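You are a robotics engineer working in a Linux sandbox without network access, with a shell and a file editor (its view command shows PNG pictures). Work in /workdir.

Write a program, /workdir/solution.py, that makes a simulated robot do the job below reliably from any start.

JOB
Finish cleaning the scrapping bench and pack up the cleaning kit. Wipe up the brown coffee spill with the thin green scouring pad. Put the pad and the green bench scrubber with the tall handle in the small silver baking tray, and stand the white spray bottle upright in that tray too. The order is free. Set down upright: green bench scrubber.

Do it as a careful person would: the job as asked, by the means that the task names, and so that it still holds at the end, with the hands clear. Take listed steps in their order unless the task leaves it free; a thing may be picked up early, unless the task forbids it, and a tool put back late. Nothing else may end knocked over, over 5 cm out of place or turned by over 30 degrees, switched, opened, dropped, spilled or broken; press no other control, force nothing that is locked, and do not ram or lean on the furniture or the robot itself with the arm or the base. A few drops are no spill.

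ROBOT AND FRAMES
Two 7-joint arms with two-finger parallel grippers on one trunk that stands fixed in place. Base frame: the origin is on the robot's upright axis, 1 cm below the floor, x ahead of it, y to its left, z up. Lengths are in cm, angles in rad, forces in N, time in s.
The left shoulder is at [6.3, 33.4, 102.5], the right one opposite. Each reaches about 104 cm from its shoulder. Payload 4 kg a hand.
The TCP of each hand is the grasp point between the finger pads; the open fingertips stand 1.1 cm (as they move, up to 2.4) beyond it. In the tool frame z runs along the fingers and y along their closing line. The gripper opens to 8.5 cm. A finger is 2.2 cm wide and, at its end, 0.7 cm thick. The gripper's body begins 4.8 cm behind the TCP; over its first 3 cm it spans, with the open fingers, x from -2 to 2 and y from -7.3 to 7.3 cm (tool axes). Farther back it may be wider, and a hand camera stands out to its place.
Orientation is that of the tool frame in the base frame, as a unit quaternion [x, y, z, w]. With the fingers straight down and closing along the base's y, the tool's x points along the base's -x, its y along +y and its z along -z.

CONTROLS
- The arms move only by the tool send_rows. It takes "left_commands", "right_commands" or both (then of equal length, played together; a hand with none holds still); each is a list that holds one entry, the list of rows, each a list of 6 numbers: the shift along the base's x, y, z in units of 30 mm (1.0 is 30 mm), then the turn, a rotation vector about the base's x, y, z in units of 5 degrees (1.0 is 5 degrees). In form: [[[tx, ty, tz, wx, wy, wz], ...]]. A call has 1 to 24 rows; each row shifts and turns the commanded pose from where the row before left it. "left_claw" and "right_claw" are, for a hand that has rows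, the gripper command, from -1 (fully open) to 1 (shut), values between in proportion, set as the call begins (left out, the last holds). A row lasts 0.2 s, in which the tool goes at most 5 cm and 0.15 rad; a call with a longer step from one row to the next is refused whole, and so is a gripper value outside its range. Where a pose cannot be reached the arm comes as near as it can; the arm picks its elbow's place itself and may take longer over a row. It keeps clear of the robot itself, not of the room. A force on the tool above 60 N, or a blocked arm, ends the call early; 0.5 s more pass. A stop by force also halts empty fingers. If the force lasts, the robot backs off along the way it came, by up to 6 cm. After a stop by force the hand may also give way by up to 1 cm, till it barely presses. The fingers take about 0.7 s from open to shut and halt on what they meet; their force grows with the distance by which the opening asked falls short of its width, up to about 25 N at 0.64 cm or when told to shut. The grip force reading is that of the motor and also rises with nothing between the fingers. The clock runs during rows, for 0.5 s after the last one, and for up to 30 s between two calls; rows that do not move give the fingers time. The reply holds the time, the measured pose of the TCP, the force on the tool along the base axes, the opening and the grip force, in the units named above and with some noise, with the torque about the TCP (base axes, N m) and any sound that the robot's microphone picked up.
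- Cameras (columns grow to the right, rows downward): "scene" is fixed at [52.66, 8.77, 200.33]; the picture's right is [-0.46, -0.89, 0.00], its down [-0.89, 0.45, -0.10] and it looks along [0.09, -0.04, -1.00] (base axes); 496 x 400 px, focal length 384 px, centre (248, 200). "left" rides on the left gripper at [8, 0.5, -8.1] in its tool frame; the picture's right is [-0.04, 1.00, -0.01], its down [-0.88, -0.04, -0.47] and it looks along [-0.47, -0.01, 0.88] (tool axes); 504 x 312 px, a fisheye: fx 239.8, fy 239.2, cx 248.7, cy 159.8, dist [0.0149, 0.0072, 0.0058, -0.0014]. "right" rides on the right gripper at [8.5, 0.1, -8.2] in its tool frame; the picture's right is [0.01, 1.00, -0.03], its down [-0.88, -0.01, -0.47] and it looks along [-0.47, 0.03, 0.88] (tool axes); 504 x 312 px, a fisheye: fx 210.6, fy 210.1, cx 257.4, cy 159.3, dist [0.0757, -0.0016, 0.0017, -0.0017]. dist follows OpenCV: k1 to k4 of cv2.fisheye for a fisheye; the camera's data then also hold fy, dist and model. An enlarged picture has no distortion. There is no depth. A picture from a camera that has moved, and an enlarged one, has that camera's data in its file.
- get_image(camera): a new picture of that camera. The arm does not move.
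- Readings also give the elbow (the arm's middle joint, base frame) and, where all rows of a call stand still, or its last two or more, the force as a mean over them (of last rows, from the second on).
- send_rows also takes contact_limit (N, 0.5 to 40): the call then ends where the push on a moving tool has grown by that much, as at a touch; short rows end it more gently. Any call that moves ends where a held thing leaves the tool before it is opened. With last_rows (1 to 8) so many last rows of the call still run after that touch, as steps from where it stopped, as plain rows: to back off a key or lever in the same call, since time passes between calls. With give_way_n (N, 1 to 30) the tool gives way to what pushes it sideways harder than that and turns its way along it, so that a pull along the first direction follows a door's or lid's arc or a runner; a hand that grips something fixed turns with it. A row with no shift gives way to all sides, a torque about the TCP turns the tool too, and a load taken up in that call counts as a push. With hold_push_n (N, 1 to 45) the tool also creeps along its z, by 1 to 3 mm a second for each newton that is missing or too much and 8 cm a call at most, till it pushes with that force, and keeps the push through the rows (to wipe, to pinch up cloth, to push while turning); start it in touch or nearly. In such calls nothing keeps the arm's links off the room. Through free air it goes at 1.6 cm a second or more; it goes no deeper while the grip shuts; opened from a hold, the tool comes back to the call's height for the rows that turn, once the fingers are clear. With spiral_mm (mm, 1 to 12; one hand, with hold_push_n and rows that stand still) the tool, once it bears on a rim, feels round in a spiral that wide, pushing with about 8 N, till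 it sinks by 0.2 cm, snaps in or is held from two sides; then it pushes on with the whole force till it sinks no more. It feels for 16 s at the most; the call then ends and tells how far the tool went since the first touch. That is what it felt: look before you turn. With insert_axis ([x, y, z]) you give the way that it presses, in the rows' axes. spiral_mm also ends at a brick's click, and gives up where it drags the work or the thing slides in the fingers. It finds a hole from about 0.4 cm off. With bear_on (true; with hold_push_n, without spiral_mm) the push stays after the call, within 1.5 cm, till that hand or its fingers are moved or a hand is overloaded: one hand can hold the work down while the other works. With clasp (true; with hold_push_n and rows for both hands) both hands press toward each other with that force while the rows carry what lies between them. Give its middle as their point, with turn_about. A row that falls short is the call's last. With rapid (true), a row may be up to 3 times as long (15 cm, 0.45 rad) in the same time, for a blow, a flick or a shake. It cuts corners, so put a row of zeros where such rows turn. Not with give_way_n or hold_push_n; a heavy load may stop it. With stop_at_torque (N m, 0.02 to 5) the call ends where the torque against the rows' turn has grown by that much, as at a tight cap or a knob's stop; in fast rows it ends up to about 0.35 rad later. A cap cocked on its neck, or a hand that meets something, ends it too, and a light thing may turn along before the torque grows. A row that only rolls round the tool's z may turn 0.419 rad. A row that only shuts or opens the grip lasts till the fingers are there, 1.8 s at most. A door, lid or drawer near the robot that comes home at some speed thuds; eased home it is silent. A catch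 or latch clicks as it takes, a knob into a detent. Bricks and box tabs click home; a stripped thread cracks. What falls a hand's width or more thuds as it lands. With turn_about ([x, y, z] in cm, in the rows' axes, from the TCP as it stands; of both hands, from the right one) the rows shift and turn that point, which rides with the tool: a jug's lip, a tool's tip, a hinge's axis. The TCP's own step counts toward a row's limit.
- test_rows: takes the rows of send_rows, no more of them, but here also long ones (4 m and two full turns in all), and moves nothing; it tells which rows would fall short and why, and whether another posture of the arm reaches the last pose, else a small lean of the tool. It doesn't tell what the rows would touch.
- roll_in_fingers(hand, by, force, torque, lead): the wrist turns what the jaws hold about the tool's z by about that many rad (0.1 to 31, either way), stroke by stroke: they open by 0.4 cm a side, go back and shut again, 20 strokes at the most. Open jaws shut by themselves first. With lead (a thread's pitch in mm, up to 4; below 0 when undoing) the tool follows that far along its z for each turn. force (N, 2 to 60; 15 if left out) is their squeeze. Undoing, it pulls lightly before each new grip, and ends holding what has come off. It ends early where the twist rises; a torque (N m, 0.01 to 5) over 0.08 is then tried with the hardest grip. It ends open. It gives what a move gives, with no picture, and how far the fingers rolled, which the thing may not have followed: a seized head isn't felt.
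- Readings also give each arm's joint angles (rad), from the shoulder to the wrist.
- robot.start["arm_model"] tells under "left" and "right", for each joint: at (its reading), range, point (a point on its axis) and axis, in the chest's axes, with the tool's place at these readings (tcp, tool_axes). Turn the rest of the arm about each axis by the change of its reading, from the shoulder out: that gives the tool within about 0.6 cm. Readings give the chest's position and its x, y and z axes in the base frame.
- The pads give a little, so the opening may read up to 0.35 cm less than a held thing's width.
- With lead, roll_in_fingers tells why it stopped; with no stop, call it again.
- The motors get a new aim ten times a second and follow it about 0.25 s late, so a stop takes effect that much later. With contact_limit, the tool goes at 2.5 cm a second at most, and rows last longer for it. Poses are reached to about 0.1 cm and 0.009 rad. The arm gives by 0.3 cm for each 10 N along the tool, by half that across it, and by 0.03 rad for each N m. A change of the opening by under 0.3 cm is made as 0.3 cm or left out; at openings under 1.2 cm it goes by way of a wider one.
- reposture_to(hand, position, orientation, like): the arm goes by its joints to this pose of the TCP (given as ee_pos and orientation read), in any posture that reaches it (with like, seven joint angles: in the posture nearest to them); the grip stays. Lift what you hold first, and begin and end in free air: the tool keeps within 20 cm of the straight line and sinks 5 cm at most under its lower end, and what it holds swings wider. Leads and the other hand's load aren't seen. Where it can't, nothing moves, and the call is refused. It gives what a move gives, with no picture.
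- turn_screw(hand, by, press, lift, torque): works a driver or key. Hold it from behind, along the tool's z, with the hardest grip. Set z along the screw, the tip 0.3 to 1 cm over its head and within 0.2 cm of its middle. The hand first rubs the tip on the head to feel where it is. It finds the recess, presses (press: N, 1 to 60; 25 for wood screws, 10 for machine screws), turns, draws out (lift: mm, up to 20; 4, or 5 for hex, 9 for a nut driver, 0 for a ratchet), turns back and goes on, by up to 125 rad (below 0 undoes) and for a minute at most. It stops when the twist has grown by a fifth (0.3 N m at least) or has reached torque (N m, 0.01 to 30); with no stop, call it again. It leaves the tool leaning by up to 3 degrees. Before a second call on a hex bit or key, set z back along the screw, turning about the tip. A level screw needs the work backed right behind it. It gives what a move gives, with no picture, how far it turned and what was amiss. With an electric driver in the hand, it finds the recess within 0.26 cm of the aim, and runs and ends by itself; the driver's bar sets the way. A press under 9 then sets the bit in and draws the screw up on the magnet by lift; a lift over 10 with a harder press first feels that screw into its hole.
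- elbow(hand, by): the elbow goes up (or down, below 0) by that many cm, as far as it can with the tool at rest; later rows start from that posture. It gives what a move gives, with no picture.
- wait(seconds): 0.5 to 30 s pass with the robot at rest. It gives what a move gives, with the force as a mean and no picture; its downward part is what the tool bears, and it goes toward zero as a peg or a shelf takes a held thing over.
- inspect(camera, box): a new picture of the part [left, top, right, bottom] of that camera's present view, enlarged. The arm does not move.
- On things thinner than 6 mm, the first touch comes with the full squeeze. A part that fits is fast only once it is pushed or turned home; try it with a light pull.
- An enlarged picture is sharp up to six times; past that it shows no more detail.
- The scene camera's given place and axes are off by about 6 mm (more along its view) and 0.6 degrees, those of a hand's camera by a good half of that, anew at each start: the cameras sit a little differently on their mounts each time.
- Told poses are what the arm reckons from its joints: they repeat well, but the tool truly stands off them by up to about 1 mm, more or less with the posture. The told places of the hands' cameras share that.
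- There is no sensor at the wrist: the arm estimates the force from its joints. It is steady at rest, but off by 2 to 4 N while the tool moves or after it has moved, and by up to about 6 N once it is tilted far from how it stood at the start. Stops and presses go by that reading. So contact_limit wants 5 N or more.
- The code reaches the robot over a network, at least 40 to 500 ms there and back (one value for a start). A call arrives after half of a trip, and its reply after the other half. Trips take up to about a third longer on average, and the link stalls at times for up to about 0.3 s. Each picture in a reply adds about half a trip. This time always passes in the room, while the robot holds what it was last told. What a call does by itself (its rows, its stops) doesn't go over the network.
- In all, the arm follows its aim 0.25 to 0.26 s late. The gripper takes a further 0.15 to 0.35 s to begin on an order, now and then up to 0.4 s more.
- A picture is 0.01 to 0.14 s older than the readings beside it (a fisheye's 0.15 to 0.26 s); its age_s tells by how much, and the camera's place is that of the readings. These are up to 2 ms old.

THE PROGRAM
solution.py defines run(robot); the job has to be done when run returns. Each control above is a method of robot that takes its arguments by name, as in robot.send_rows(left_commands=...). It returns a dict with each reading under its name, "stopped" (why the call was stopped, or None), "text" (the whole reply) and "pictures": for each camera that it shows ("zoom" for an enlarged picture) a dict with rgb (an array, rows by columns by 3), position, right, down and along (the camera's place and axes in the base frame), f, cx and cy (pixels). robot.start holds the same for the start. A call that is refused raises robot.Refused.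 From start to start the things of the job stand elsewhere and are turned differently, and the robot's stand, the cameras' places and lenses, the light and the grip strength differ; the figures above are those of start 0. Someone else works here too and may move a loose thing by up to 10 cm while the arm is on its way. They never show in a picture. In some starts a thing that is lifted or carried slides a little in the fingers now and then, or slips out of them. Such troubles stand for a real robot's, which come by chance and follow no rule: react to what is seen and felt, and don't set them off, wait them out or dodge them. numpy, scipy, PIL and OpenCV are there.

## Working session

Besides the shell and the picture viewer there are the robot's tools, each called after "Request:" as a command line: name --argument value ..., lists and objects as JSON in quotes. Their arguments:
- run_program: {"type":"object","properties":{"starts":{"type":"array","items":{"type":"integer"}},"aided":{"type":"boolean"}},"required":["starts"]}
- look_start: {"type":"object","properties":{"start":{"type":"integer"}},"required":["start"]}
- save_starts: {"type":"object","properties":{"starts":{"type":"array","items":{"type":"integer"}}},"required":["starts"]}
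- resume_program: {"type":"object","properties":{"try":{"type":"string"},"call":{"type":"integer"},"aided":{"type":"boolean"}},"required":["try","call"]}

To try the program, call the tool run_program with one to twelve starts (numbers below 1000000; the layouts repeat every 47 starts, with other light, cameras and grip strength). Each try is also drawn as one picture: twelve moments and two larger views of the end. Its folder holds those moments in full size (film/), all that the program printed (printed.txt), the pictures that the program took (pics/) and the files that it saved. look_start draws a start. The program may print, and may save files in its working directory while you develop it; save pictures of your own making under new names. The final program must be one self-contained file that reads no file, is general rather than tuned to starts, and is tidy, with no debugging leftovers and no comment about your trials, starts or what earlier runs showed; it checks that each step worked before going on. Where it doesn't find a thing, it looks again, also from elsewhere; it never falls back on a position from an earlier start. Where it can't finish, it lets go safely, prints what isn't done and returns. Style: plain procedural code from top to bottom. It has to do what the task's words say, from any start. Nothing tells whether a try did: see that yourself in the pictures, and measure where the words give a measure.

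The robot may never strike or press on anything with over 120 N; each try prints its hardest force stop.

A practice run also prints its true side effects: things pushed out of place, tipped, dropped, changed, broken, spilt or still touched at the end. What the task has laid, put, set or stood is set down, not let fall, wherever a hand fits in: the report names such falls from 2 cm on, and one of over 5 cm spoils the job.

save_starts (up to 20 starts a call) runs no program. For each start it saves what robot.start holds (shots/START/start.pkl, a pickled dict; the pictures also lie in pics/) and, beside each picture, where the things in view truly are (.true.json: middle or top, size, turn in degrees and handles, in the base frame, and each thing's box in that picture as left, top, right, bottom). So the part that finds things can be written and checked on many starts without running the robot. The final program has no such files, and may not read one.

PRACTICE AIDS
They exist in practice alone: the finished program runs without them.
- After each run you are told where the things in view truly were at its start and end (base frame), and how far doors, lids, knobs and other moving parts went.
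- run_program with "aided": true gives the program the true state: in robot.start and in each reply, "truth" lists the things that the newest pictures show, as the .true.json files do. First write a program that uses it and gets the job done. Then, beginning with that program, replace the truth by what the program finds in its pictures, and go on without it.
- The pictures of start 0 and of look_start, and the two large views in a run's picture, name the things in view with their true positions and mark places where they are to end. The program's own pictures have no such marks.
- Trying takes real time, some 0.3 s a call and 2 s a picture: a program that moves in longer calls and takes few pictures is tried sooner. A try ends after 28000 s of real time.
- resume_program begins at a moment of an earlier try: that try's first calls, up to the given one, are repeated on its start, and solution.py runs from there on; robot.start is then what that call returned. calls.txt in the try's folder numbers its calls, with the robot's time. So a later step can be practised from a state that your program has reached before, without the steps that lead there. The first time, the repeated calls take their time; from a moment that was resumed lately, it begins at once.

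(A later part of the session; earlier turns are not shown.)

```bash
cd /workdir/dev/src; cat 55_things.py 57_lines.py 58_look.py
```

```text
# ---------------------------------------------------------------- finding the things

def spread_out(points, count):
    """So many of the points, as far apart as they can be."""
    chosen = points[:1]
    while len(chosen) < count:
        chosen = np.vstack([chosen, points[length(points[:, None] - chosen).min(1).argmax()]])
    return chosen


def build_model(parts):
    """Points along a thing's edges with the two faces that meet there, and the planes that bound its parts."""
    circle = heading(np.arange(9, 360, 18))[:, :2]
    model = {key: [] for key in ("points", "faces", "colours", "probes", "probe colours")}
    planes = []
    for colour, sections in parts:
        rings = [[(x + half_x * u, half_y * v, z) for u, v in np.sign(circle) * np.abs(circle) ** power]
                 for z, x, half_x, half_y, power in sections]
        hull = ConvexHull(np.unique(np.concatenate(rings), axis=0))
        planes.append(np.unique(hull.equations.round(4), axis=0))
        points = []
        for (face, corner), neighbour in np.ndenumerate(hull.neighbors):
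            normals = hull.equations[[face, neighbour], :3]
            if face < neighbour and normals[0] @ normals[1] < 0.9999:
                first, second = hull.points[np.delete(hull.simplices[face], corner)]
                count = int(length(second - first) / 0.7) + 1
                points += list(np.linspace(first, second, 2 * count + 1)[1::2])
                model["faces"] += [normals] * count
        probes = 0.85 * spread_out(np.array(points), 48 // len(parts)) + 0.15 * hull.points.mean(0)
        model["points"] += points
        model["colours"] += [colour] * len(points)
        model["probes"] += list(probes)
        model["probe colours"] += [colour] * len(probes)
    model = {key: np.array(values) for key, values in model.items()}
    return {**model, "planes": planes, "skin": spread_out(model["points"], 45)}


def outline_misses(world, name, pose, view, eye, span):
    """Points of a thing's outline in a view, their normals, how far out its colour ends, and how sharply."""
    model = world["models"][name]
    points, faces = placed(pose, model["points"]), model["faces"] @ pose[:3, :3].T
    facing = (faces * (points - eye[:3, 3])[:, None]).sum(-1)
    shown = facing[:, 0] * facing[:, 1] < 0
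    shown[shown] = ~hidden(world, eye, points[shown], {**world["poses"], name: pose})
    points, colours = points[shown], model["colours"][shown]
    normals = (np.abs(facing[shown, ::-1, None]) * faces[shown]).sum(1)
    normals /= length(normals)[:, None]
    step = np.maximum(0.5 * length(points - eye[:3, 3]) / view["lens"]["f"], span / 14)[:, None]
    offsets = step * np.arange(-17, 18)
    profiles = np.zeros(offsets.shape)
    for colour in set(colours):
        own = colours == colour
        profiles[own] = sample(view, eye, view["maps"][colour],
                               points[own, None] + offsets[own, :, None] * normals[own, None])
    drops, offsets = np.nan_to_num(profiles[:, :-6] - profiles[:, 6:]), offsets[:, 3:-3]
    best = np.argmax(drops * (1 - (offsets / (span + 2 * step)) ** 2).clip(0), axis=1)[:, None]
    weights = drops.clip(1e-3) ** 3 * (np.abs(np.arange(29) - best) <= 3)
    misses = (weights * offsets).sum(1) / weights.sum(1)
    sharpness = np.clip(np.take_along_axis(drops, best, 1)[:, 0] / 0.3 - 0.3, 0, 1)
    inside = ~np.isnan(profiles[:, 17])
    return points[inside], normals[inside], misses[inside], sharpness[inside]


def fit(world, name, pose, views, rest):
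    """Draw a thing's outline onto the edges of its colours; the cameras' mounts give way as well.

    With rest, the thing keeps its lean and stands that high over the bench.
    """
    setup, trust = world["setup"].copy(), np.linalg.inv(world["doubt"])
    stiffness = np.diag([0.3, 0.3, 0.3, 50, 50, 10] if rest is None else [0.1, 0.1, 0.1, 1e9, 1e9, 5])
    for span in (2.0, 1.6, 1.2, 0.9, 0.6, 0.5, 0.4):
        information = block_diag(stiffness, trust)
        pull = np.concatenate([np.zeros(6), trust @ (world["setup"] - setup)])
        if rest is not None:
            row = np.eye(25)[2] - np.eye(25)[24]
            information += 400 * np.outer(row, row)
            pull += 400 * row * (setup[18] + rest - pose[2, 3])
        matched, shown = 0.0, 0
        for view in views:
            eye = eye_of(view, setup)
            points, normals, misses, sharpness = outline_misses(world, name, pose, view, eye, span)
            rows, first = np.zeros((len(points), 25)), 6 + 6 * view["camera"]
            rows[:, :6] = np.hstack([normals, np.cross(points - pose[:3, 3], normals)])
            rows[:, first:first + 3] = -normals @ eye[:3, :3]
            rows[:, first + 3:first + 6] = -np.cross(points - eye[:3, 3], normals) @ eye[:3, :3]
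            agreement = sharpness / (1 + (misses / (0.6 * span)) ** 2)
            pixel = length(points - eye[:3, 3]) / view["lens"]["f"]
            weights = agreement / (0.15 + pixel) ** 2
            swelling = weights * pixel  # blur makes a whole outline look a pixel wider or narrower
            weighted = rows.T * weights - np.outer(swelling @ rows, swelling) / (swelling @ pixel + 1)
            information += weighted @ rows
            pull += weighted @ misses
            matched, shown = matched + agreement.sum(), shown + len(points)
        doubt = np.linalg.inv(information)
        change = doubt @ pull
        pose = frame(pose[:3, 3] + change[:3], Rotation.from_rotvec(change[3:6]).as_matrix() @ pose[:3, :3])
        setup += change[6:]
    return {"pose": pose, "match": matched / (shown + 15), "evidence": matched - 0.3 * shown,
            "setup": setup, "doubt": doubt[6:, 6:]}


def on_bench(world, spots, rest=0.0):
    """Level poses from spots, which are rows of x, y and yaw."""
    spots = np.asarray(spots, float)
    return frame(spots * (1, 1, 0) + (world["setup"][18] + rest) * UP, turn("z", spots[..., 2:]))


def spot_of(pose):
    return np.stack([pose[..., 0, 3], pose[..., 1, 3], bearing(pose[..., :3, 0])], -1)


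def from_above(world, view, image, height):
    """An image as it falls on the grid, at a height over the bench."""
    return sample(view, eye_of(view, world["setup"]), image, GRID + (world["setup"][18] + height) * UP)


def gathered(fields, offsets):
    """For each cell of the grid, the mean of the fields at their offsets from it."""
    return sum(np.roll(field, -offset[:2], (0, 1))
               for field, offset in zip(fields, np.round(offsets).astype(int))) / len(offsets)


def best_spots(world, scores, yaws, count):
    """The spots on the bench and within reach at which scores by yaw and grid cell peak."""
    allowed = np.min([length(GRID - arm["shoulder"] * (1, 1, 0)) for arm in world["arms"].values()], axis=0) < 115
    if "bench" in world["poses"]:
        allowed &= np.abs(placed(np.linalg.inv(world["poses"]["bench"]), GRID)[..., 0] - 28) < 31
    peaks = np.argwhere((scores == ndimage.maximum_filter(scores, 5, mode="wrap")) & allowed)
    index, row, column = peaks[np.argsort(-scores[tuple(peaks.T)])[:count]].T
    return GRID[row, column] + yaws[index, None] * UP


def likely_poses(world, name, views):
    """The poses at which a thing's probes meet all its colours, where these stand out from what is round them."""
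    model, yaws, scores = world["models"][name], np.arange(0, 360, 12), 1.0
    for colour in np.unique(model["probe colours"]):
        probes, fields = model["probes"][model["probe colours"] == colour], {}
        for height in np.unique(probes[:, 2].round()):
            field = sum(np.nan_to_num(from_above(world, view, view["maps"][colour], height)) for view in views)
            fields[height] = cv2.GaussianBlur(field, (0, 0), 0.6) - 0.8 * cv2.GaussianBlur(field, (0, 0), 6)
        fields = [fields[height] for height in probes[:, 2].round()]
        scores = scores * np.clip([gathered(fields, probes @ turn("z", yaw).T) for yaw in yaws], 0, None)
    spots = best_spots(world, scores, yaws, 6)
    return on_bench(world, [*spots, spots[0] + 180 * UP])

# ---------------------------------------------------------------- finding the bench, the tray and the spill

def grain(world, views, height):
    """How clearly an edge runs through each grid cell: a complex number with twice the bearing of its normal."""
    total = 0
    for view in views:
        images = [from_above(world, view, cv2.GaussianBlur(view["maps"][key], (0, 0), 1.0), height)
                  for key in ("light", "tint")]
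        slopes = np.nan_to_num([cv2.Scharr(image, -1, 0, 1) + 1j * cv2.Scharr(image, -1, 1, 0) for image in images]) / 32
        total = total + (slopes ** 2).sum(0) / ((np.abs(slopes) ** 2).sum(0) + 0.015 ** 2)
    return ndimage.gaussian_filter(total, 0.7)


def onto_contrast(world, views, spot, pairs, yaw_limit):
    """The pose near a spot at which, of pairs of points in its frame, the first are the brighter, and how clearly.

    The first half of the pairs fixes the shift along its x, the second half that along its y.
    """
    shifts, yaws = np.arange(-1.4, 1.41, 0.1), spot[2] + np.linspace(-yaw_limit, yaw_limit, 15)
    turned = on_bench(world, np.column_stack(combinations(spot[0], spot[1], yaws)))
    points = placed((turned[:, None] @ frame(shifts[:, None] * (1, 1, 0)))[:, :, None], pairs)
    contrast, count = 0, 0
    for view in views:
        eye = eye_of(view, world["setup"])
        shown = in_sight(world, view, placed(on_bench(world, spot), pairs[0]))
        light = sample(view, eye, view["maps"]["light"], points)
        contrast, count = contrast + shown * np.nan_to_num(np.tanh(-10 * np.diff(light, axis=-2))).clip(0), count + shown
    halves = contrast.reshape(len(yaws), len(shifts), 2, -1).sum(-1) / (count.reshape(2, -1).sum(-1) + 30)
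    best = halves.max(1).sum(1).argmax()
    return turned[best] @ frame([*shifts[halves[best].argmax(0)], 0]), halves[best].max(0).min()


def find_edge(world, views):
    """A spot on the clearest straight edge between the robot and the things, turned toward the things."""
    things = np.array([world["poses"][name][:3, 3] * (1, 1, 0) for name in PARTS if name in world["poses"]])
    yaw, back = combinations(np.arange(-90.0, 91.0), np.arange(10.0, 56.0, 0.5))
    spots = things.mean(0) - back[:, None] * heading(yaw) + yaw[:, None] * UP
    depths = ((things[:, None] - spots) * heading(yaw)).sum(-1)
    ahead = np.min([((spots - arm["shoulder"]) * heading(yaw)).sum(-1) for arm in world["arms"].values()], axis=0)
    spots = spots[(depths.min(0) > 0) & (depths.max(0) < 62) & (ahead > 8) & ((spots * heading(yaw)).sum(-1) > 28)]
    cells = placed(on_bench(world, spots), np.column_stack(combinations(0.0, ALONG_EDGE, 0.0))) - GRID[0, 0]
    edges = ndimage.map_coordinates(grain(world, views, 0.0), np.moveaxis(cells[..., :2], -1, 0), order=1)
    return spots[np.argmax((edges.mean(1) * np.exp(-2j * np.radians(spots[:, 2]))).real)]


def locate_bench(world, views):
    spot = spot_of(world["poses"]["bench"]) if "bench" in world["poses"] else find_edge(world, views)
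    pairs = [np.column_stack(combinations(np.tile(across, 2), ALONG_EDGE, 0.2)) for across in EDGE_CONTRASTS.T]
    world["poses"]["bench"] = onto_contrast(world, views, spot, pairs, 1.5)[0]


def locate_tray(world, views):
    """Find the tray as the rectangle of its size whose rim shows best; tells whether it was found."""
    side = np.linspace(-0.9, 0.9, 16)
    sides = np.array([np.column_stack(combinations(*ends, 1.0))
                      for ends in ((-1, side), (1, side), (side, -1), (side, 1))])
    edges, yaws, scores = grain(world, views, 1.3), np.arange(0, 180, 4), []
    for yaw in yaws:
        across = (edges * np.exp(-2j * np.radians(yaw))).real.astype(np.float32)
        shown = [gathered([sign * across] * len(side), points * TRAY_CONTRASTS[0, 0] @ turn("z", yaw).T)
                 for sign, points in zip((1, 1, -1, -1), sides)]
        scores.append(np.prod(np.clip(shown, 0.02, None), axis=0) ** 0.25)
    pairs = (sides.reshape(-1, 1, 1, 3) * TRAY_CONTRASTS).reshape(-1, 2, 3).swapaxes(0, 1)
    known = world["poses"].get("tray")
    spots = list(best_spots(world, np.array(scores), yaws, 3)) + ([] if known is None else [spot_of(known)])
    pose, _ = max((onto_contrast(world, views, spot, pairs, 3.5) for spot in spots), key=lambda found: found[1])
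    pose, clarity = onto_contrast(world, views, spot_of(pose), pairs, 2.1)
    if clarity > 0.2:
        world["poses"]["tray"] = pose if known is None or apart(known, pose) > 1.2 else between(known, pose, 2)[0]
    return clarity > 0.2


def brownness(world, views, cells):
    """How brown each cell of the bench is in the views that show it, and whether any does."""
    points = cells + world["setup"][18] * UP
    total, count = np.zeros((2, len(cells)))
    for view in views:
        brown = sample(view, eye_of(view, world["setup"]), view["maps"]["brown"], points)
        shown = in_sight(world, view, points)
        total, count = total + np.where(shown, brown, 0), count + shown
    return total / np.maximum(count, 1), count > 0


def find_spill(world, views):
    """The grid cells of the largest brown patch on the bench, or None."""
    top = np.abs(placed(np.linalg.inv(world["poses"]["bench"]), GRID)[..., 0] - 29) < 27
    brown = np.zeros(top.shape)
    brown[top] = brownness(world, views, GRID[top])[0]
    patches, count = ndimage.label(brown > 0.35)
    amounts = ndimage.sum(brown > 0.6, patches, np.arange(count + 1))
    return GRID[patches == amounts.argmax()] if amounts.max() > 5 else None


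# ---------------------------------------------------------------- looking

def best_of(fits):
    return max(fits, key=lambda fitted: fitted["evidence"])


def locate(world, name, views):
    """Find a thing in the views and note its pose; tells whether it was found."""
    if name == "tray":
        return locate_tray(world, views)
    if world["load"].get("name") == name:
        return locate_load(world, views)
    fits = [fit(world, name, pose, views, TRAY_FLOOR * over_tray(world, pose)) for pose in likely_poses(world, name, views)]
    least = 0.4
    if name in world["poses"]:
        known = on_bench(world, spot_of(world["poses"][name]))
        unmoved = fit(world, name, known, views, TRAY_FLOOR * over_tray(world, known))
        if unmoved["evidence"] + 12 > best_of(fits)["evidence"]:
            fits, least = [unmoved], 0.33
    found = best_of(fits)
    leaning = fit(world, name, found["pose"], views, None)
    if lean(leaning["pose"]) > 3.5 and leaning["match"] > found["match"] + 0.05 and leaning["evidence"] > found["evidence"] + 15:
        found = leaning
    if found["match"] > 0.48:
        world["setup"], world["doubt"] = found["setup"], found["doubt"] + np.diag(SETUP_DRIFT ** 2)
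    if found["match"] > least:
        world["poses"][name] = found["pose"]
    return found["match"] > least


def locate_load(world, views):
    """See how the held thing sits in the fingers; tells whether that shows."""
    load, name = world["load"], world["load"]["name"]
    tool = tool_now(world, load["hand"])
    world["poses"][name] = tool @ np.linalg.inv(load["grip"])
    found = fit(world, name, world["poses"][name], views, None)
    if found["match"] < 0.5 and name in TALL:
        sunk, swung = combinations((0, 2.5, 5), (-36, -18, 0, 18, 36))
        guesses = tool @ frame(rotation=turn("y", swung[:, None])) @ np.linalg.inv(load["grip"])
        found = best_of([fit(world, name, pose, views, None) for pose in shifted(guesses, -sunk[:, None] * UP)])
        found = fit(world, name, found["pose"], views, None)
    if found["match"] > 0.33:
        world["poses"][name], load["grip"] = found["pose"], np.linalg.inv(found["pose"]) @ tool
    return found["match"] > 0.33


def look(robot, world, needed, also=(), cameras=CAMERAS):
    """Find the needed thing anew, and the others as far as they show; tells whether the needed one was found."""
    views = take_views(robot, world, cameras)
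    found = locate(world, needed, views)
    for name in also:
        if name != needed:
            locate(world, name, views)
    return found


def survey(robot, world):
    """With the arms out of the way, find everything anew; from other lookouts where something is missing."""
    for side in (None, 40, 0, 110):
        stand_back(robot, world, side)
        views = take_views(robot, world)
        missing = [name for name in PARTS if not locate(world, name, views)]
        if len(missing) < len(PARTS):
            locate_bench(world, views)
            missing += [] if locate(world, "tray", views) else ["tray"]
            if world["spill"] is None:
                world["spill"] = find_spill(world, views)
            else:
                brown, shown = brownness(world, views, world["spill"])
                world["spill"] = world["spill"][(brown > 0.12) | ~shown]
            missing += ["spill"] if world["spill"] is None else []
        if not missing:
            break
    if side is not None:
        stand_back(robot, world, LOOKOUT_SIDE)
    return missing
```

```bash
cd /workdir/dev/src; cat 60_places.py 62_carry.py
```

```text
# ---------------------------------------------------------------- where things can stand

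def extent(name, spots, direction):
    """How far a foot reaches from its middle along a bearing."""
    return (np.abs(heading(spots[..., 2] - direction)[..., :2]) * FEET[name]).sum(-1)


def foot_gap(name, spots, other, other_spots):
    directions = [owner[..., 2] + by for owner in (spots, other_spots) for by in (0, 90)]
    return np.max([np.abs(((spots - other_spots) * heading(direction)).sum(-1)) - extent(name, spots, direction)
                   - extent(other, other_spots, direction) for direction in directions], axis=0)


def offsets_from(pose, spots):
    """How far the spots lie along the x and the y of a level pose."""
    return (spots[..., :2] - pose[:2, 3]) @ pose[:2, :2]


def wall_gaps(world, name, spots):
    """The gaps between a foot in the tray and the tray's nearer end and side."""
    tray = world["poses"]["tray"]
    extents = np.stack([extent(name, spots, spot_of(tray)[2] + by) for by in (0, 90)], -1)
    return TRAY_ROOM - np.abs(offsets_from(tray, spots)) - extents


def over_tray(world, pose):
    tray = world["poses"].get("tray")
    return tray is not None and bool(np.all(np.abs(offsets_from(tray, spot_of(pose))) < TRAY_ROOM))


def packed(world, name):
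    """Whether a thing stands level on the tray's floor."""
    pose = world["poses"][name]
    return lean(pose) < 3.5 and wall_gaps(world, name, spot_of(pose)).min() > -0.8


def packing_cost(world, name, spots):
    """How tight these spots in the tray are, with the best places for the things that are still to come."""
    def tightness(thing, at):
        cost = unease(wall_gaps(world, thing, at), 2.5).sum(-1)
        return cost + sum(unease(foot_gap(thing, at, other, spot_of(world["poses"][other])), 2.5) for other in there)

    there = [other for other in PARTS if other != name and over_tray(world, world["poses"][other])]
    coming = [other for other in PARTS if other != name and other not in there]
    choices = combinations(*[np.arange(18)] * len(coming))
    layout = {name: spots[:, None], **{other: along_walls(world, other, [1.2])[choice, 0]
                                       for other, choice in zip(coming, choices)}}
    cost = sum(tightness(thing, at) for thing, at in layout.items())
    cost = cost + sum(unease(foot_gap(one, layout[one], other, layout[other]), 2.5)
                      for one in layout for other in layout if one < other)
    return 2 * cost.min(1)


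def along_walls(world, name, margins):
    """Spots in the tray's corners, by its walls and in its middle, lengthwise and crosswise, at each margin."""
    tray = world["poses"]["tray"]
    end, side, crosswise, end_margin, side_margin = combinations((-1, 0, 1), (-1, 0, 1), (0, 1), margins, margins)
    x = end * (TRAY_ROOM[0] - np.take(FEET[name], crosswise) - end_margin)
    y = side * (TRAY_ROOM[1] - np.take(FEET[name], 1 - crosswise) - side_margin)
    return spot_of(tray @ frame(np.column_stack([x, y, 0 * x]), turn("z", 90 * crosswise[:, None]))).reshape(18, -1, 3)


def tray_places(world, name):
    """Poses for a thing in the tray, each either way round, and their costs."""
    spots = along_walls(world, name, [0.5, 0.8, 1.1, 1.4, 1.8, 2.4])
    costs = packing_cost(world, name, spots.reshape(-1, 3)).reshape(spots.shape[:2])
    chosen = cheapest(costs.min(1), 12)
    spots = spots[chosen, costs.argmin(1)[chosen]]
    return on_bench(world, np.vstack([spots, spots + 180 * UP]), TRAY_FLOOR), np.tile(costs.min(1)[chosen], 2)


def on_edge_grid(world, depths, yaws, step):
    """Poses at these depths behind the bench's edge, all along the stretch of it where the work is."""
    depth, sideways, yaw = combinations(depths, np.arange(*world["stretch"], step), yaws)
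    poses = world["poses"]["bench"] @ frame(np.column_stack([depth, sideways, 0 * yaw]), turn("z", yaw[:, None]))
    return on_bench(world, spot_of(poses))


def foot_crowding(world, name, spots, wanted):
    return sum(unease(foot_gap(name, spots, other, spot_of(world["poses"][other])) - wanted / 6, wanted)
               for other in FEET if other != name)


def bench_places(world, name):
    """Free poses on the bench, off the pad's way and handy for both arms, and their costs."""
    poses = on_edge_grid(world, np.arange(12, 50, 6), np.arange(0, 360, 30), 6)
    spots = spot_of(poses)
    costs = foot_crowding(world, name, spots, 12.0)
    if not packed(world, "pad"):
        pad, bench = spot_of(world["poses"]["pad"]), world["poses"]["bench"]
        via = world["spill"].mean(0) if len(world["spill"]) else pad
        way = dense([pad, via, via - offsets_from(bench, via)[0] * bench[:3, 0]], 3.0)
        costs += unease(length((spots[:, None] - way)[..., :2]).min(1) - 15, 15)
    costs += sum(((length(poses[:, :3, 3] - arm["shoulder"]) - 70) / 12) ** 2 for arm in world["arms"].values())
    chosen = cheapest(costs, 72)
    return poses[chosen], costs[chosen]


# ---------------------------------------------------------------- planning to carry the scrubber and the bottle

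def grips_for(name):
    """Tool poses in a thing's frame from which to hold it, and their costs.

    The hold is near the fingertips, since the fingers curl round what lies deeper between them.
    """
    if name == "bottle":
        azimuth, height, pitch, costs = np.array([(angle, *hold[2:]) for hold in NECK_HOLDS
                                                  for angle in np.arange(-180, 180, 7.5)
                                                  if hold[0] <= abs(angle) <= hold[1]]).T
        return backed(frame(height[:, None] * UP, aim(azimuth, pitch)), 0.95), costs
    azimuth, pitch = combinations(np.arange(0, 360, 10), (8, 20, 35, 50))
    fingers = aim(azimuth, pitch)[:, :, 2]
    closing = np.cross(fingers, HANDLE_AXIS)
    across = length(closing)
    closing /= across[:, None]
    below_top = np.interp(across, (0.65, 0.85), (4.0, 6.5))[:, None]
    grips = frame(HANDLE_TOP - below_top * HANDLE_AXIS, np.stack([np.cross(closing, fingers), closing, fingers], -1))
    return backed(grips, 1.15)[across > 0.65], (((pitch - 20) / 30) ** 2 + 8 * (1 - across))[across > 0.65]


def within_strength(arm, name, joints):
    """The tool poses, nearer to the shoulder if need be, at which the arm can lift what it has gripped."""
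    tools = chain(arm, joints)[2]
    lacking = np.maximum(1.0 - spare_torque(arm, joints, WEIGHTS[name]), 0)
    return shifted(tools, 2.4 * lacking[..., None] * heading(bearing(arm["shoulder"] - tools[..., :3, 3])))


def arrival_costs(world, hand, name, tools, costs):
    """The costs, with those added of holding a thing at these tool poses and of drawing the open hand back."""
    joints, there = stance(world, hand, tools, CLEAR_WIDTHS[name], [name])
    costs = costs + there + unease(spare_torque(world["arms"][hand], joints, WEIGHTS[name]), 2.5)
    chosen, totals = cheapest(costs, 150), np.full(len(tools), 2 * BLOCKED)
    totals[chosen] = costs[chosen] + stance(world, hand, backed(tools[chosen], RETREAT), CLEAR_WIDTHS[name], [name])[1]
    return totals


def plan_way(world, hand, name, joints, grips, costs, places):
    """Of the holds that these joint angles have on a thing, the best one, with its low way to the best place."""
    arm, (poses, place_costs) = world["arms"][hand], places
    hold, place = combinations(np.arange(len(grips)), np.arange(len(poses)))
    starts, ends = chain(arm, joints)[2][hold], poses[place] @ grips[hold]
    costs = costs[hold] + place_costs[place] + np.sqrt(apart(starts, ends))
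    chosen = cheapest(arrival_costs(world, hand, name, ends, costs), 16)
    if not len(chosen):
        return None
    chosen, detour = combinations(chosen, np.arange(len(DETOURS)))
    hold, place, starts, ends, costs = (values[chosen] for values in (hold, place, starts, ends, costs))
    upright = on_bench(world, spot_of(starts @ np.linalg.inv(grips[hold])), CARRYING_HEIGHT) @ grips[hold]
    lifted = shifted(upright, (starts - upright)[:, :3, 3] * (1, 1, 0))
    over = shifted(ends, (lifted - ends)[:, :3, 3] * UP)
    via = shifted(between(lifted, over, 2)[:, 0], DETOURS[detour, :1] * heading(DETOURS[detour, 1]))
    ways = np.concatenate([lifted[:, None], between(lifted, via, 9), between(via, over, 9)], 1)
    trail, way_costs = along(world, hand, joints[hold], ways, 3.0, [name])
    skin = placed(ways @ np.linalg.inv(grips[hold])[:, None], world["models"][name]["skin"])
    way_costs += crowding(world, hand, skin, 0.0, [name, "bench", "tray", "pad"])
    way_costs += unease(spare_torque(arm, trail, WEIGHTS[name]) + 0.5, 1.5)
    leaving = np.concatenate([ends[:, None], between(ends, backed(ends, RETREAT), 3)], 1)
    costs += way_costs[:, 1:].max(1) + 2 * way_costs[:, 1:].mean(1) + DETOURS[detour, 0] / 6
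    costs += along(world, hand, trail[:, -1], leaving, CLEAR_WIDTHS[name], [name])[1].max(1)
    best = costs.argmin()
    plan = {"cost": costs[best], "hold": hold[best], "place": poses[place[best]],
            "stops": np.array([lifted[best], via[best], over[best]])}
    return plan if plan["cost"] < BLOCKED else None


def best_plan(plans):
    return min(filter(None, plans), key=lambda plan: plan["cost"], default=None)


def plan_carry(world, name, places):
    """The hand, hold and way that bring a thing to one of the places best, or None."""
    grips, liking = grips_for(name)
    tools, width, plans = world["poses"][name] @ grips, CLEAR_WIDTHS[name], []
    for hand in HANDS:
        joints, costs = stance(world, hand, backed(tools, STAND_OFF), width)
        trail, entering = along(world, hand, joints, between(backed(tools, STAND_OFF), tools, 4), width, [name])
        drawn = within_strength(world["arms"][hand], name, trail[:, -1])
        trail, drawing = along(world, hand, trail[:, -1], between(tools, drawn, 2), 3.0, [name])
        distance = length((drawn - tools)[:, :3, 3])
        costs += liking + np.maximum(entering.max(1), drawing.max(1)) + distance
        costs += (distance > 0.5) * foot_crowding(world, name, spot_of(drawn @ np.linalg.inv(grips)), 3.0)
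        costs += 3 * np.sqrt(np.abs(joints - joints_now(world, hand)).max(1))
        chosen = cheapest(costs, 50)
        if len(chosen) and len(places[0]):
            plan = plan_way(world, hand, name, trail[chosen, -1], grips[chosen], costs[chosen], places)
            best = plan and chosen[plan["hold"]]
            plans.append(plan and {**plan, "name": name, "hand": hand, "joints": joints[best], "grip": grips[best]})
    return best_plan(plans)


def stopover_places(world, name):
    """Free poses on the bench from which a hand can take a thing on into the tray, and their costs."""
    (poses, costs), (goals, goal_costs), (grips, liking) = bench_places(world, name), tray_places(world, name), grips_for(name)
    onward = np.full(len(poses), BLOCKED)
    for hand in HANDS:
        arriving = arrival_costs(world, hand, name, (goals[:, None] @ grips).reshape(-1, 4, 4),
                                 (goal_costs[:, None] + liking).ravel()).reshape(-1, len(grips)).min(0, initial=BLOCKED)
        for grip in cheapest(arriving, 8):
            onward = np.minimum(onward, arrival_costs(world, hand, name, poses @ grips[grip], arriving[grip]))
    return poses, costs + onward


def plan_packing(world, name):
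    """The best way to carry a thing into the tray or, failing that, to a place for taking a new hold; or None."""
    for places in (tray_places, stopover_places):
        plan = plan_carry(world, name, places(world, name))
        if plan:
            return {**plan, "places": places}
    return None


def plan_both(world):
    """The best first carry when both tall things are still to be packed, counting what it leaves for the second."""
    plans = []
    for first, second in (TALL, TALL[::-1]):
        poses, costs = tray_places(world, first)
        for _ in range(4):
            plan = plan_carry(world, first, (poses, costs))
            if plan is None or plans and plan["cost"] + 40 > best_plan(plans)["cost"]:
                break
            costs = costs + BLOCKED * (length((poses - plan["place"])[:, :3, 3]) < 4)
            rest = plan_packing({**world, "poses": {**world["poses"], first: plan["place"]}}, second)
            if rest:
                plans.append({**plan, "cost": plan["cost"] + rest["cost"], "places": tray_places})
    return best_plan(plans) or plan_packing(world, TALL[0]) or plan_packing(world, TALL[1])


# ---------------------------------------------------------------- carrying the scrubber and the bottle

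def holding(world):
    load = world["load"]
    return bool(load) and opening(world, load["hand"]) > HELD_WIDTHS[load["name"]][0]


def shut_on(robot, world, hand, name, pose):
    """Shut the jaws on a thing at this pose; tells whether they hold it."""
    least, most = HELD_WIDTHS[name]
    if least < set_jaws(robot, world, hand, 0.0) < most:
        world["load"] = {"hand": hand, "name": name, "grip": np.linalg.inv(pose) @ tool_now(world, hand)}
    return bool(world["load"])


def touch_down(robot, world, hand, tool, force):
    """Lower the hand to about this pose, till it bears on something; gives how far above the pose that is."""
    move(robot, world, hand, shifted(tool, 1.3 * UP), step=0.7)
    for _ in range(2):
        move(robot, world, hand, shifted(tool, -1.0 * UP), step=0.25, contact_limit=force)
        above = (tool_now(world, hand) - tool)[2, 3]
        if above < 0.5:
            break
    return above


def let_go(robot, world, hand, width):
    """Open the jaws round a thing that stands, and draw them back."""
    world["load"] = {}
    set_jaws(robot, world, hand, min(opening(world, hand) + 1.5, width))
    set_jaws(robot, world, hand, min(width, OPEN))
    move(robot, world, hand, backed(tool_now(world, hand), RETREAT), step=1.5)


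def favouring(world, plan):
    """The places that a plan chose from, as they are now, with a liking for the one it chose."""
    poses, costs = plan["places"](world, plan["name"])
    return poses, costs + np.minimum(2 * apart(poses, plan["place"]), 30)


def pick_up(robot, world, plan):
    """Close in on a thing in steps, with a look after each since it may have been moved; grip it and lift it."""
    name, hand = plan["name"], plan["hand"]
    lift_fingers(robot, world)
    set_jaws(robot, world, hand, CLEAR_WIDTHS[name])
    reach_out(robot, world, hand, plan["joints"])
    stand_off = tool_now(world, hand)
    require(look(robot, world, name, FEET), f"the {name} is out of sight")
    require(apart(backed(world["poses"][name] @ plan["grip"], STAND_OFF), stand_off) < 2.5, f"the {name} has moved")
    for distance in (5.0, 0.0):
        if not (move(robot, world, hand, backed(world["poses"][name] @ plan["grip"], distance), step=1.5)
                and look(robot, world, name, cameras=("scene", hand))
                and apart(backed(world["poses"][name] @ plan["grip"], distance), tool_now(world, hand)) < 1.2):
            move(robot, world, hand, stand_off)
            raise RuntimeError(f"the {name} is not where it was")
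    if not shut_on(robot, world, hand, name, world["poses"][name]):
        let_go(robot, world, hand, CLEAR_WIDTHS[name])
        raise RuntimeError(f"the jaws missed the {name}")
    arm, height = world["arms"][hand], tool_now(world, hand)[2, 3]
    for _ in range(3):
        drawn = within_strength(arm, name, joints_now(world, hand))
        if apart(drawn, tool_now(world, hand)) > 0.7:
            move(robot, world, hand, shifted(tool_now(world, hand), UP), step=0.5)
            move(robot, world, hand, shifted(drawn, (tool_now(world, hand) - drawn)[2, 3] * UP), step=0.5)
        move(robot, world, hand, shifted(drawn, (height + CARRYING_HEIGHT - drawn[2, 3]) * UP), step=0.7)
        if tool_now(world, hand)[2, 3] > height + CARRYING_HEIGHT - 1.0:
            return
        arm["torque"] -= 1.0 + max(spare_torque(arm, joints_now(world, hand), WEIGHTS[name]), 0)
    raise RuntimeError(f"the {hand} arm does not lift the {name}")


def set_down(robot, world, plan):
    """Carry the held thing to its place, seeing every so often that it hangs right, and stand it there."""
    load, hand, name = world["load"], world["load"]["hand"], world["load"]["name"]
    for count in range(14):
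        require(holding(world), f"the {name} slipped out of the fingers")
        require(look(robot, world, name, FEET), f"the {name} is out of sight")
        way = plan_way(world, hand, name, joints_now(world, hand)[None], load["grip"][None], np.zeros(1),
                       favouring(world, plan))
        require(way, f"there is no way to carry the {name}")
        lifted, via, over = way["stops"]
        if apart(over, tool_now(world, hand)) > 1.5 + count / 6:
            path = np.concatenate([steps(tool_now(world, hand), lifted, 0.7), steps(lifted, via), steps(via, over)])
            follow(robot, world, hand, np.array_split(path, len(path) // ROWS_BETWEEN_LOOKS + 1)[0])
            continue
        move(robot, world, hand, over, step=0.7)
        if touch_down(robot, world, hand, way["place"] @ load["grip"], 5) < 0.7:
            world["poses"][name] = tool_now(world, hand) @ np.linalg.inv(load["grip"])
            let_go(robot, world, hand, CLEAR_WIDTHS[name])
            return
        move(robot, world, hand, over, step=0.7)
    raise RuntimeError(f"the {name} does not come down on its place")


def carry(robot, world, plan):
    pick_up(robot, world, plan)
    set_down(robot, world, plan)


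def set_aside(robot, world, name):
    plan = plan_carry(world, name, bench_places(world, name))
    require(plan, f"no hand can take the {name}")
    carry(robot, world, {**plan, "places": bench_places})


def pack_tall(robot, world, names):
    """Bring one of these things on toward the tray; if the other tall one bars that, it is taken out again."""
    plan = plan_both(world) if len(names) == 2 else plan_packing(world, names[0])
    if plan:
        carry(robot, world, plan)
    else:
        set_aside(robot, world, RANDOM.choice([name for name in TALL if [name] != names]))
```

```bash
cd /workdir/dev/src; cat 65_slide.py 70_pad.py 90_run.py
```

```text
# ---------------------------------------------------------------- sliding the pad

def dense(corners, step):
    """Evenly spaced spots along a line through the corners."""
    corners = np.array(corners)
    marks = np.append(0, np.cumsum(length(np.diff(corners, axis=0) * (1, 1, 0.1)) + 1e-6))
    spaced = np.linspace(0, marks[-1], int(marks[-1] / step) + 2)
    return np.column_stack([np.interp(spaced, marks, values) for values in corners.T])


def pad_tightness(world, spots):
    """The cost of how near the pad comes, at these spots, to other things and to the bench's edge."""
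    if over_tray(world, world["poses"]["pad"]):
        cost = unease(wall_gaps(world, "pad", spots).min(-1), 1.0)
    else:
        depth = offsets_from(world["poses"]["bench"], spots)[..., 0]
        cost = unease(depth - 1.0, 4.0) + unease(60 - depth - FEET["pad"][0], 2.0)
        cost += unease(foot_gap("pad", spots, "tray", spot_of(world["poses"]["tray"])), 5.0)
    return cost + sum(unease(foot_gap("pad", spots, name, spot_of(world["poses"][name])), 9.0) for name in TALL)


def pad_route(world, goals, costs):
    """The corners of a clear way for the pad to one of the goal spots. It turns only while it slides."""
    start = spot_of(world["poses"]["pad"])
    chosen = np.resize(cheapest(costs + length((goals - start)[:, :2]) / 5, 80), 240)
    goals = np.column_stack([goals[chosen, :2], start[2] + wrap(goals[chosen, 2] - start[2], 180), costs[chosen]])

    def costs_along(routes):
        return pad_tightness(world, np.linspace(routes[:, :-1, :3], routes[:, 1:, :3], 9, axis=2))

    def cost_of(routes):
        legs, turns = length(np.diff(routes[..., :2], axis=1)), np.abs(np.diff(routes[..., 2], axis=1))
        each = legs * (1 + costs_along(routes).mean(2)) / 5 + turns / 25 + np.maximum(turns - 3 - 2.2 * legs, 0) / 2
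        return each.sum(1) + routes[:, -1, 3]

    spread = np.outer((0, 1, 1, 0), (8, 8, 20, 0))
    routes = np.linspace(np.append(start, 0), goals, 4, axis=1)
    routes[80:] += 1.5 * spread * RANDOM.standard_normal(routes[80:].shape)
    routes, _ = improve(cost_of, routes, spread, rounds=16, keep=60)
    return routes[0, :, :3] if worsening(costs_along(routes[:1]).ravel()).max() < 12 else None


def fingers_on_pad(pad, tools, width):
    """Where the middle between the fingertips is, and how far the outer one lies inside the pad's rim."""
    tips = placed(tools, [(0, side * (width / 2 + 0.5), fingertip(width)) for side in (-1, 1)])
    tips = tips - np.sign(tools[:, None, 2, :1].round(1)) * 1.1 * tools[:, None, :3, 0]
    return tips.mean(1), (FEET["pad"] - np.abs(offsets_from(pad, tips))).min((1, 2))


def sliding_costs(world, hand, joints, tools, width, route):
    """For fingers that rest on the pad: for how many spots of its route they can stay, and at what mean cost."""
    motions = on_bench(world, route) @ np.linalg.inv(on_bench(world, route[0]))
    costs = along(world, hand, joints, motions @ tools[:, None], width, ["pad", "bench"])[1]
    middles = placed(motions, fingers_on_pad(world["poses"]["pad"], tools, width)[0]).swapaxes(0, 1)
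    borne = offsets_from(world["poses"]["bench"], middles)[..., 0] > 1.3
    usable = np.cumprod((costs < 18) & borne, axis=1)
    return usable.sum(1), (costs * usable).sum(1) / np.maximum(usable.sum(1), 1)


def plan_press(world, route):
    """The best way to put two fingertips on the pad for its route, or None."""
    pad, plans = world["poses"]["pad"], []
    places = np.array([(0, 0), (2.5, 0), (-2.5, 0), (0, 2.2), (0, -2.2)])
    azimuth, pitch, place = combinations(np.arange(0, 360, 15), (33, 40, 50, 62, 75, 90), np.arange(len(places)))
    points = placed(pad, np.column_stack([places[place], np.full(len(place), PAD_THICKNESS)]))
    for hand, width in zip(*combinations(HANDS, (8.0, 4.5))):
        tools = frame(rotation=aim(spot_of(pad)[2] + azimuth, pitch))
        tools = shifted(tools, points - fingers_on_pad(pad, tools, width)[0])
        liking = ((90 - pitch) / 35) ** 2 + 0.7 * length(places[place]) + (8 - width) * (0.3 + np.ptp(route[:, 2]) / 40)
        fitting = np.flatnonzero(fingers_on_pad(pad, tools, width)[1] > 1.6)
        joints, costs = stance(world, hand, shifted(tools[fitting], HOVER * UP), width, ["pad"])
        costs += liking[fitting] + np.abs(joints - joints_now(world, hand)).max(1)
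        chosen = cheapest(costs, 100)
        if len(chosen):
            tools = tools[fitting[chosen]]
            lasts, mean = sliding_costs(world, hand, joints[chosen], tools, width, route)
            totals = costs[chosen] + mean + 10 * (1 - lasts / len(route)) + BLOCKED * (lasts < 2)
            plans += [{"cost": totals[best], "hand": str(hand), "width": width, "joints": joints[chosen[best]],
                       "tool": tools[best], "lasts": lasts[best]} for best in cheapest(totals, 1)]
    return min(plans, key=lambda plan: plan["cost"], default=None)


def press_pad(robot, world, plan):
    """Put the fingertips on the pad; tells whether it still lay where the plan had it."""
    hand, before = plan["hand"], world["poses"]["pad"]
    lift_fingers(robot, world)
    set_jaws(robot, world, hand, plan["width"])
    reach_out(robot, world, hand, plan["joints"])
    require(look(robot, world, "pad", FEET), "the pad is out of sight")
    tool = shifted(plan["tool"], (world["poses"]["pad"] - before)[:3, 3])
    if apart(tool, plan["tool"]) > 2 or fingers_on_pad(world["poses"]["pad"], tool[None], plan["width"])[1][0] < 1:
        return False
    world["pressing"] = hand
    touch_down(robot, world, hand, tool, 6)
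    return True


def drag(robot, world, corners):
    """Slide the pad along the first stretch of a way; tells whether a hand has room for that."""
    route, hand, lasts = dense(corners, 3.0), world["pressing"], 0
    if hand:
        tools, width = tool_now(world, hand)[None], opening(world, hand)
        if fingers_on_pad(world["poses"]["pad"], tools, width)[1][0] > 1.0:
            lasts = sliding_costs(world, hand, joints_now(world, hand)[None], tools, width, route)[0][0]
    if lasts < min(len(route), 3):
        plan = plan_press(world, route)
        if plan is None or not press_pad(robot, world, plan):
            return plan is not None
        hand, lasts = plan["hand"], plan["lasts"]
    poses = on_bench(world, dense(route[:lasts], SLIDE_STEP)[:int(STROKE / SLIDE_STEP)])
    path, before = poses[1:] @ np.linalg.inv(poses[0]) @ tool_now(world, hand), world["poses"]["pad"]
    follow(robot, world, hand, path)
    world["poses"]["pad"] = expected = poses[-1] @ np.linalg.inv(poses[0]) @ before
    require(look(robot, world, "pad", cameras=("scene", hand)), "the pad is out of sight")
    if length((world["poses"]["pad"] - expected)[:2, 3]) > 0.3 + 0.3 * length((expected - before)[:2, 3]):
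        lift_fingers(robot, world)
    return True


def slide_pad(robot, world, places, tolerance):
    """Slide the pad to one of the places, stroke by stroke; what stands in its way is set aside."""
    poses, costs = places(world, "pad")
    for _ in range(16):
        goals, spot = spot_of(poses), spot_of(world["poses"]["pad"])
        require(np.any(costs < BLOCKED), "there is no place to slide the pad to")
        near = (length((goals - spot)[:, :2]) < tolerance) & (np.abs(wrap(goals[:, 2] - spot[2], 180)) < 8)
        if np.any(near & (costs < costs.min() + 25)):
            return
        corners = pad_route(world, goals, costs)
        if corners is None or not drag(robot, world, corners):
            way = dense([spot, goals[costs.argmin()]] if corners is None else corners, 3.0)
            nearest = min(TALL, key=lambda name: foot_gap("pad", way, name, spot_of(world["poses"][name])).min())
            set_aside(robot, world, nearest)
            poses, costs = places(world, "pad")
    raise RuntimeError("the pad does not follow the fingers")


def over_spill(world, name):
    """Poses at which the pad covers the spill, and their costs."""
    offsets = np.column_stack(combinations(np.arange(-4, 5, 2), np.arange(-4, 5, 2), np.arange(0, 180, 15)))
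    spots = (world["spill"].min(0) + world["spill"].max(0)) / 2 + offsets
    poses = on_bench(world, spots)
    bare = (np.abs(placed(np.linalg.inv(poses), world["spill"])[..., :2]) - FEET[name]).max((1, 2))
    return poses, 6 * np.maximum(bare + 1.0, 0) ** 2 + length(offsets[:, :2]) / 2 + pad_tightness(world, spots)


def wipe_spill(robot, world):
    """Rub the pad to and fro over the spill, then draw it off so that the cameras see what is left."""
    slide_pad(robot, world, over_spill, 1.3)
    middle = spot_of(world["poses"]["pad"])
    rubs = middle + np.linspace(1, 0, 9)[:, None, None] * RUBBING @ turn("z", middle[2]).T
    roomy = pad_tightness(world, rubs) < max(pad_tightness(world, middle), 5.0) + 0.1
    corners = rubs[roomy.argmax(0), np.arange(len(RUBBING))]
    for way in (corners[:3], corners[3:]):
        spot = spot_of(world["poses"]["pad"])
        way[:, 2] = spot[2] + wrap(middle[2] - spot[2], 180)
        require(drag(robot, world, np.vstack([spot, way])), "no hand has room to rub")
    slide_pad(robot, world, edge_places, 0.6)


# ---------------------------------------------------------------- putting the pad in the tray

def pinch_grip(roll):
    """The tool's pose in the pad's frame when the jaws hold one end of it by its faces."""
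    return frame((1.0 - FEET["pad"][0], 0, PAD_THICKNESS / 2), aim(0, 0, roll))


def laying_path(roll):
    """Tool poses in the frame of the laid pad: its far edge comes down, then the lower finger lets its near edge down."""
    def sloping(slope):
        return frame((FEET["pad"][0], 0, 0), turn("y", slope)) @ frame((-FEET["pad"][0], 0, 0))

    slope = np.linspace(50, 7, 16)
    pitch, under = np.interp(slope, (7, 28), (60, 50)), np.interp(slope, (7, 50), (1.3, 3.3))
    rotation, lifted_side = aim(0, pitch, roll), aim(0, pitch)[:, :, 0]
    near_edge = placed(sloping(slope[:, None]), [(-FEET["pad"][0], 0, 0)])[:, 0]
    letting = near_edge + (under - fingertip(LAYING_WIDTH))[:, None] * rotation[:, :, 2] + LAYING_WIDTH / 2 * lifted_side
    touching, out = sloping(50) @ pinch_grip(roll), frame(letting[-1] - (1.5, 0, 0), rotation[-1])
    return np.array([shifted(touching, HOVER * UP), touching, *frame(letting, rotation), out, shifted(out, (-1, 0, 6))])


def plan_laying(world, hand, roll, places):
    """The cost, the joint angles over it and the pose of the best of the places to lay the pad at."""
    poses, costs = places
    paths = poses[:, None] @ laying_path(roll)[[0, 1, 7, 12, 17, 18, 19]]
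    joints, _ = stance(world, hand, paths[:, 0], LAYING_WIDTH, ["pad"])
    costs = costs + along(world, hand, joints, paths, LAYING_WIDTH, ["pad", "bench"])[1].max(1)
    best = np.argmin(costs + 2 * bool(world["load"]) * np.abs(joints - joints_now(world, hand)).max(1))
    return {"cost": costs[best], "joints": joints[best], "pose": poses[best]}


def plan_pinches(world, poses):
    """For each pose of the pad at the bench's edge, the best way to pinch it there."""
    places, options = tray_places(world, "pad"), []
    require(len(places[0]), "the tray has no room for the pad")
    for hand, roll in zip(*combinations(HANDS, (90, -90))):
        tools = poses @ pinch_grip(roll)
        joints, costs = stance(world, hand, backed(tools, 7.0), PINCH_WIDTH)
        paths = np.stack([tools, shifted(tools, 10 * UP)], 1)
        costs += along(world, hand, joints, paths, PINCH_WIDTH, ["pad"])[1].max(1)
        options.append((costs + plan_laying(world, hand, roll, places)["cost"], str(hand), roll, joints))
    return [min(({"cost": costs[index], "hand": hand, "roll": roll, "joints": joints[index]}
                 for costs, hand, roll, joints in options), key=lambda plan: plan["cost"]) for index in range(len(poses))]


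def edge_places(world, name):
    """Poses at which one end of the pad juts out over the bench's edge, and their costs."""
    poses = on_edge_grid(world, PAD_BEHIND_EDGE, np.arange(-30, 31, 10), 3)
    slant = wrap(spot_of(poses)[:, 2] - spot_of(world["poses"]["bench"])[2])
    costs = np.array([plan["cost"] for plan in plan_pinches(world, poses)])
    return poses, costs + (slant / 20) ** 2 + pad_tightness(world, spot_of(poses))


def pad_from_edge(world):
    """The pad's pose, taken with its x away from the bench's edge."""
    pad = world["poses"]["pad"]
    return pad @ frame(rotation=turn("z", 180 * (pad[:3, 0] @ world["poses"]["bench"][:3, 0] < 0)))


def pinch_pad(robot, world):
    """Take the pad by the end that juts out, and lift it in over the bench."""
    plan = plan_pinches(world, pad_from_edge(world)[None])[0]
    require(plan["cost"] < BLOCKED, "no hand can pinch the pad")
    hand, grip = plan["hand"], pinch_grip(plan["roll"])
    lift_fingers(robot, world)
    set_jaws(robot, world, hand, PINCH_WIDTH)
    reach_out(robot, world, hand, plan["joints"])
    require(look(robot, world, "pad"), "the pad is out of sight")
    tool = pad_from_edge(world) @ grip
    require(apart(backed(tool, 7.0), tool_now(world, hand)) < 2.5, "the pad has moved")
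    move(robot, world, hand, backed(tool, 2.5), step=1.0)
    move(robot, world, hand, tool, step=0.5, contact_limit=9)
    if not shut_on(robot, world, hand, "pad", pad_from_edge(world)):
        set_jaws(robot, world, hand, PINCH_WIDTH)
        move(robot, world, hand, backed(tool, 7.0))
        raise RuntimeError("the jaws missed the pad")
    world["load"]["roll"] = plan["roll"]
    move(robot, world, hand, shifted(tool_now(world, hand), 9 * UP), step=1.0)
    move(robot, world, hand, shifted(backed(tool_now(world, hand), -4.0), UP))


def lay_pad(robot, world):
    """Lay the pinched pad down in the tray."""
    load, hand = world["load"], world["load"]["hand"]
    for attempt in range(4):
        require(holding(world), "the pad slipped out of the fingers")
        look(robot, world, "pad", FEET)
        plan = plan_laying(world, hand, load["roll"], tray_places(world, "pad"))
        require(plan["cost"] < BLOCKED, "the hand has no room to lay the pad down")
        path = plan["pose"] @ laying_path(load["roll"])
        if apart(path[0], tool_now(world, hand)) < 2.5:
            break
        require(attempt < 3, "the pad does not come to rest over its place")
        travel(robot, world, hand, plan["joints"])
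    off_grip = np.linalg.inv(pinch_grip(load["roll"])) @ load["grip"]
    move(robot, world, hand, path[0] @ off_grip, step=1.0)
    move(robot, world, hand, shifted(path[1] @ off_grip, 0.1 * UP), step=0.5, contact_limit=8)
    world["load"], world["poses"]["pad"] = {}, plan["pose"]
    follow(robot, world, hand, between(tool_now(world, hand), path[2] @ off_grip, 4), LAYING_WIDTH)
    follow(robot, world, hand, path[3:-2] @ between(off_grip, frame(), len(path) - 5))
    move(robot, world, hand, path[-2], step=0.4)
    move(robot, world, hand, path[-1], step=1.0)


def pack_pad(robot, world):
    if over_tray(world, world["poses"]["pad"]):
        slide_pad(robot, world, tray_places, 0.6)
    else:
        slide_pad(robot, world, edge_places, 0.8)
        pinch_pad(robot, world)
        lay_pad(robot, world)


# ---------------------------------------------------------------- the job

def first_world(start):
    """What is known before anything has been looked for."""
    scene = start["pictures"]["scene"]
    camera, axis = np.array(scene["position"]), np.array(scene["along"])
    middle = camera + axis * (USUAL_BENCH_HEIGHT - camera[2]) / axis[2]
    return {"readings": start, "arms": {hand: read_arm(start, hand) for hand in HANDS},
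            "lookouts": {hand: np.array(start[hand + "_joint angles"]) for hand in HANDS},
            "working": "right", "pressing": None, "load": {},
            "models": {name: build_model(parts) for name, parts in PARTS.items()},
            "greys": {}, "setup": np.append(np.zeros(18), USUAL_BENCH_HEIGHT), "doubt": np.diag(SETUP_SPREAD ** 2),
            "scene camera": camera, "middle": middle + 8 * (UP + heading(bearing(middle))),
            "poses": {"robot": frame()}, "spill": None}


def note_stretch(world):
    """Note the stretch of the bench's edge along which its top is known to be in use for this job."""
    bench = world["poses"]["bench"]
    if "marks" not in world:
        world["marks"] = np.array([spot_of(world["poses"][name]) for name in FEET]
                                  + [world["spill"].mean(0) + side * bench[:3, 1] for side in (-22, 22)])
    sideways = offsets_from(bench, world["marks"])[:, 1]
    world["stretch"] = sideways.min(), sideways.max()


def free_hands(robot, world):
    """After a trouble, put down what a hand still holds."""
    load = world["load"]
    if not load:
        return
    hand = load["hand"]
    load["troubles"] = load.get("troubles", 0) + 1
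    if holding(world) and load["troubles"] < 3:
        if load["name"] == "pad":
            lay_pad(robot, world)
        else:
            places = tray_places if load["troubles"] == 1 and packed(world, "pad") else bench_places
            set_down(robot, world, {"name": load["name"], "places": places, "place": world["poses"][load["name"]]})
        return
    if holding(world):
        move(robot, world, hand, shifted(tool_now(world, hand), -30 * UP), step=0.5, contact_limit=7)
    let_go(robot, world, hand, OPEN)


def left_to_do(world):
    undone = ["spill"] if len(world["spill"]) else []
    return undone + [name for name in ("pad", *TALL) if not packed(world, name)]


def run(robot):
    world = first_world(robot.start)
    undone = ["spill", "pad", *TALL]
    for attempt in range(ROUNDS):
        try:
            free_hands(robot, world)
            stand_back(robot, world, None if "bench" in world["poses"] else LOOKOUT_SIDE)
            missing = survey(robot, world)
            require(not missing, "not found: " + ", ".join(missing))
            note_stretch(world)
            undone = left_to_do(world)
            if not undone or attempt >= ROUNDS - 4:
                break
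            if "spill" in undone:
                wipe_spill(robot, world)
            elif "pad" in undone or not all(len(tray_places(world, name)[0]) for name in undone):
                pack_pad(robot, world)
            else:
                pack_tall(robot, world, undone)
        except (RuntimeError, robot.Refused) as trouble:
            print("Trouble:", trouble)
    for name in undone:
        print("Not done:", "the spill is not wiped up" if name == "spill" else f"the {name} does not stand in the tray")
    if not undone:
        print("Done: the spill is wiped up and the kit stands in the tray.")
```

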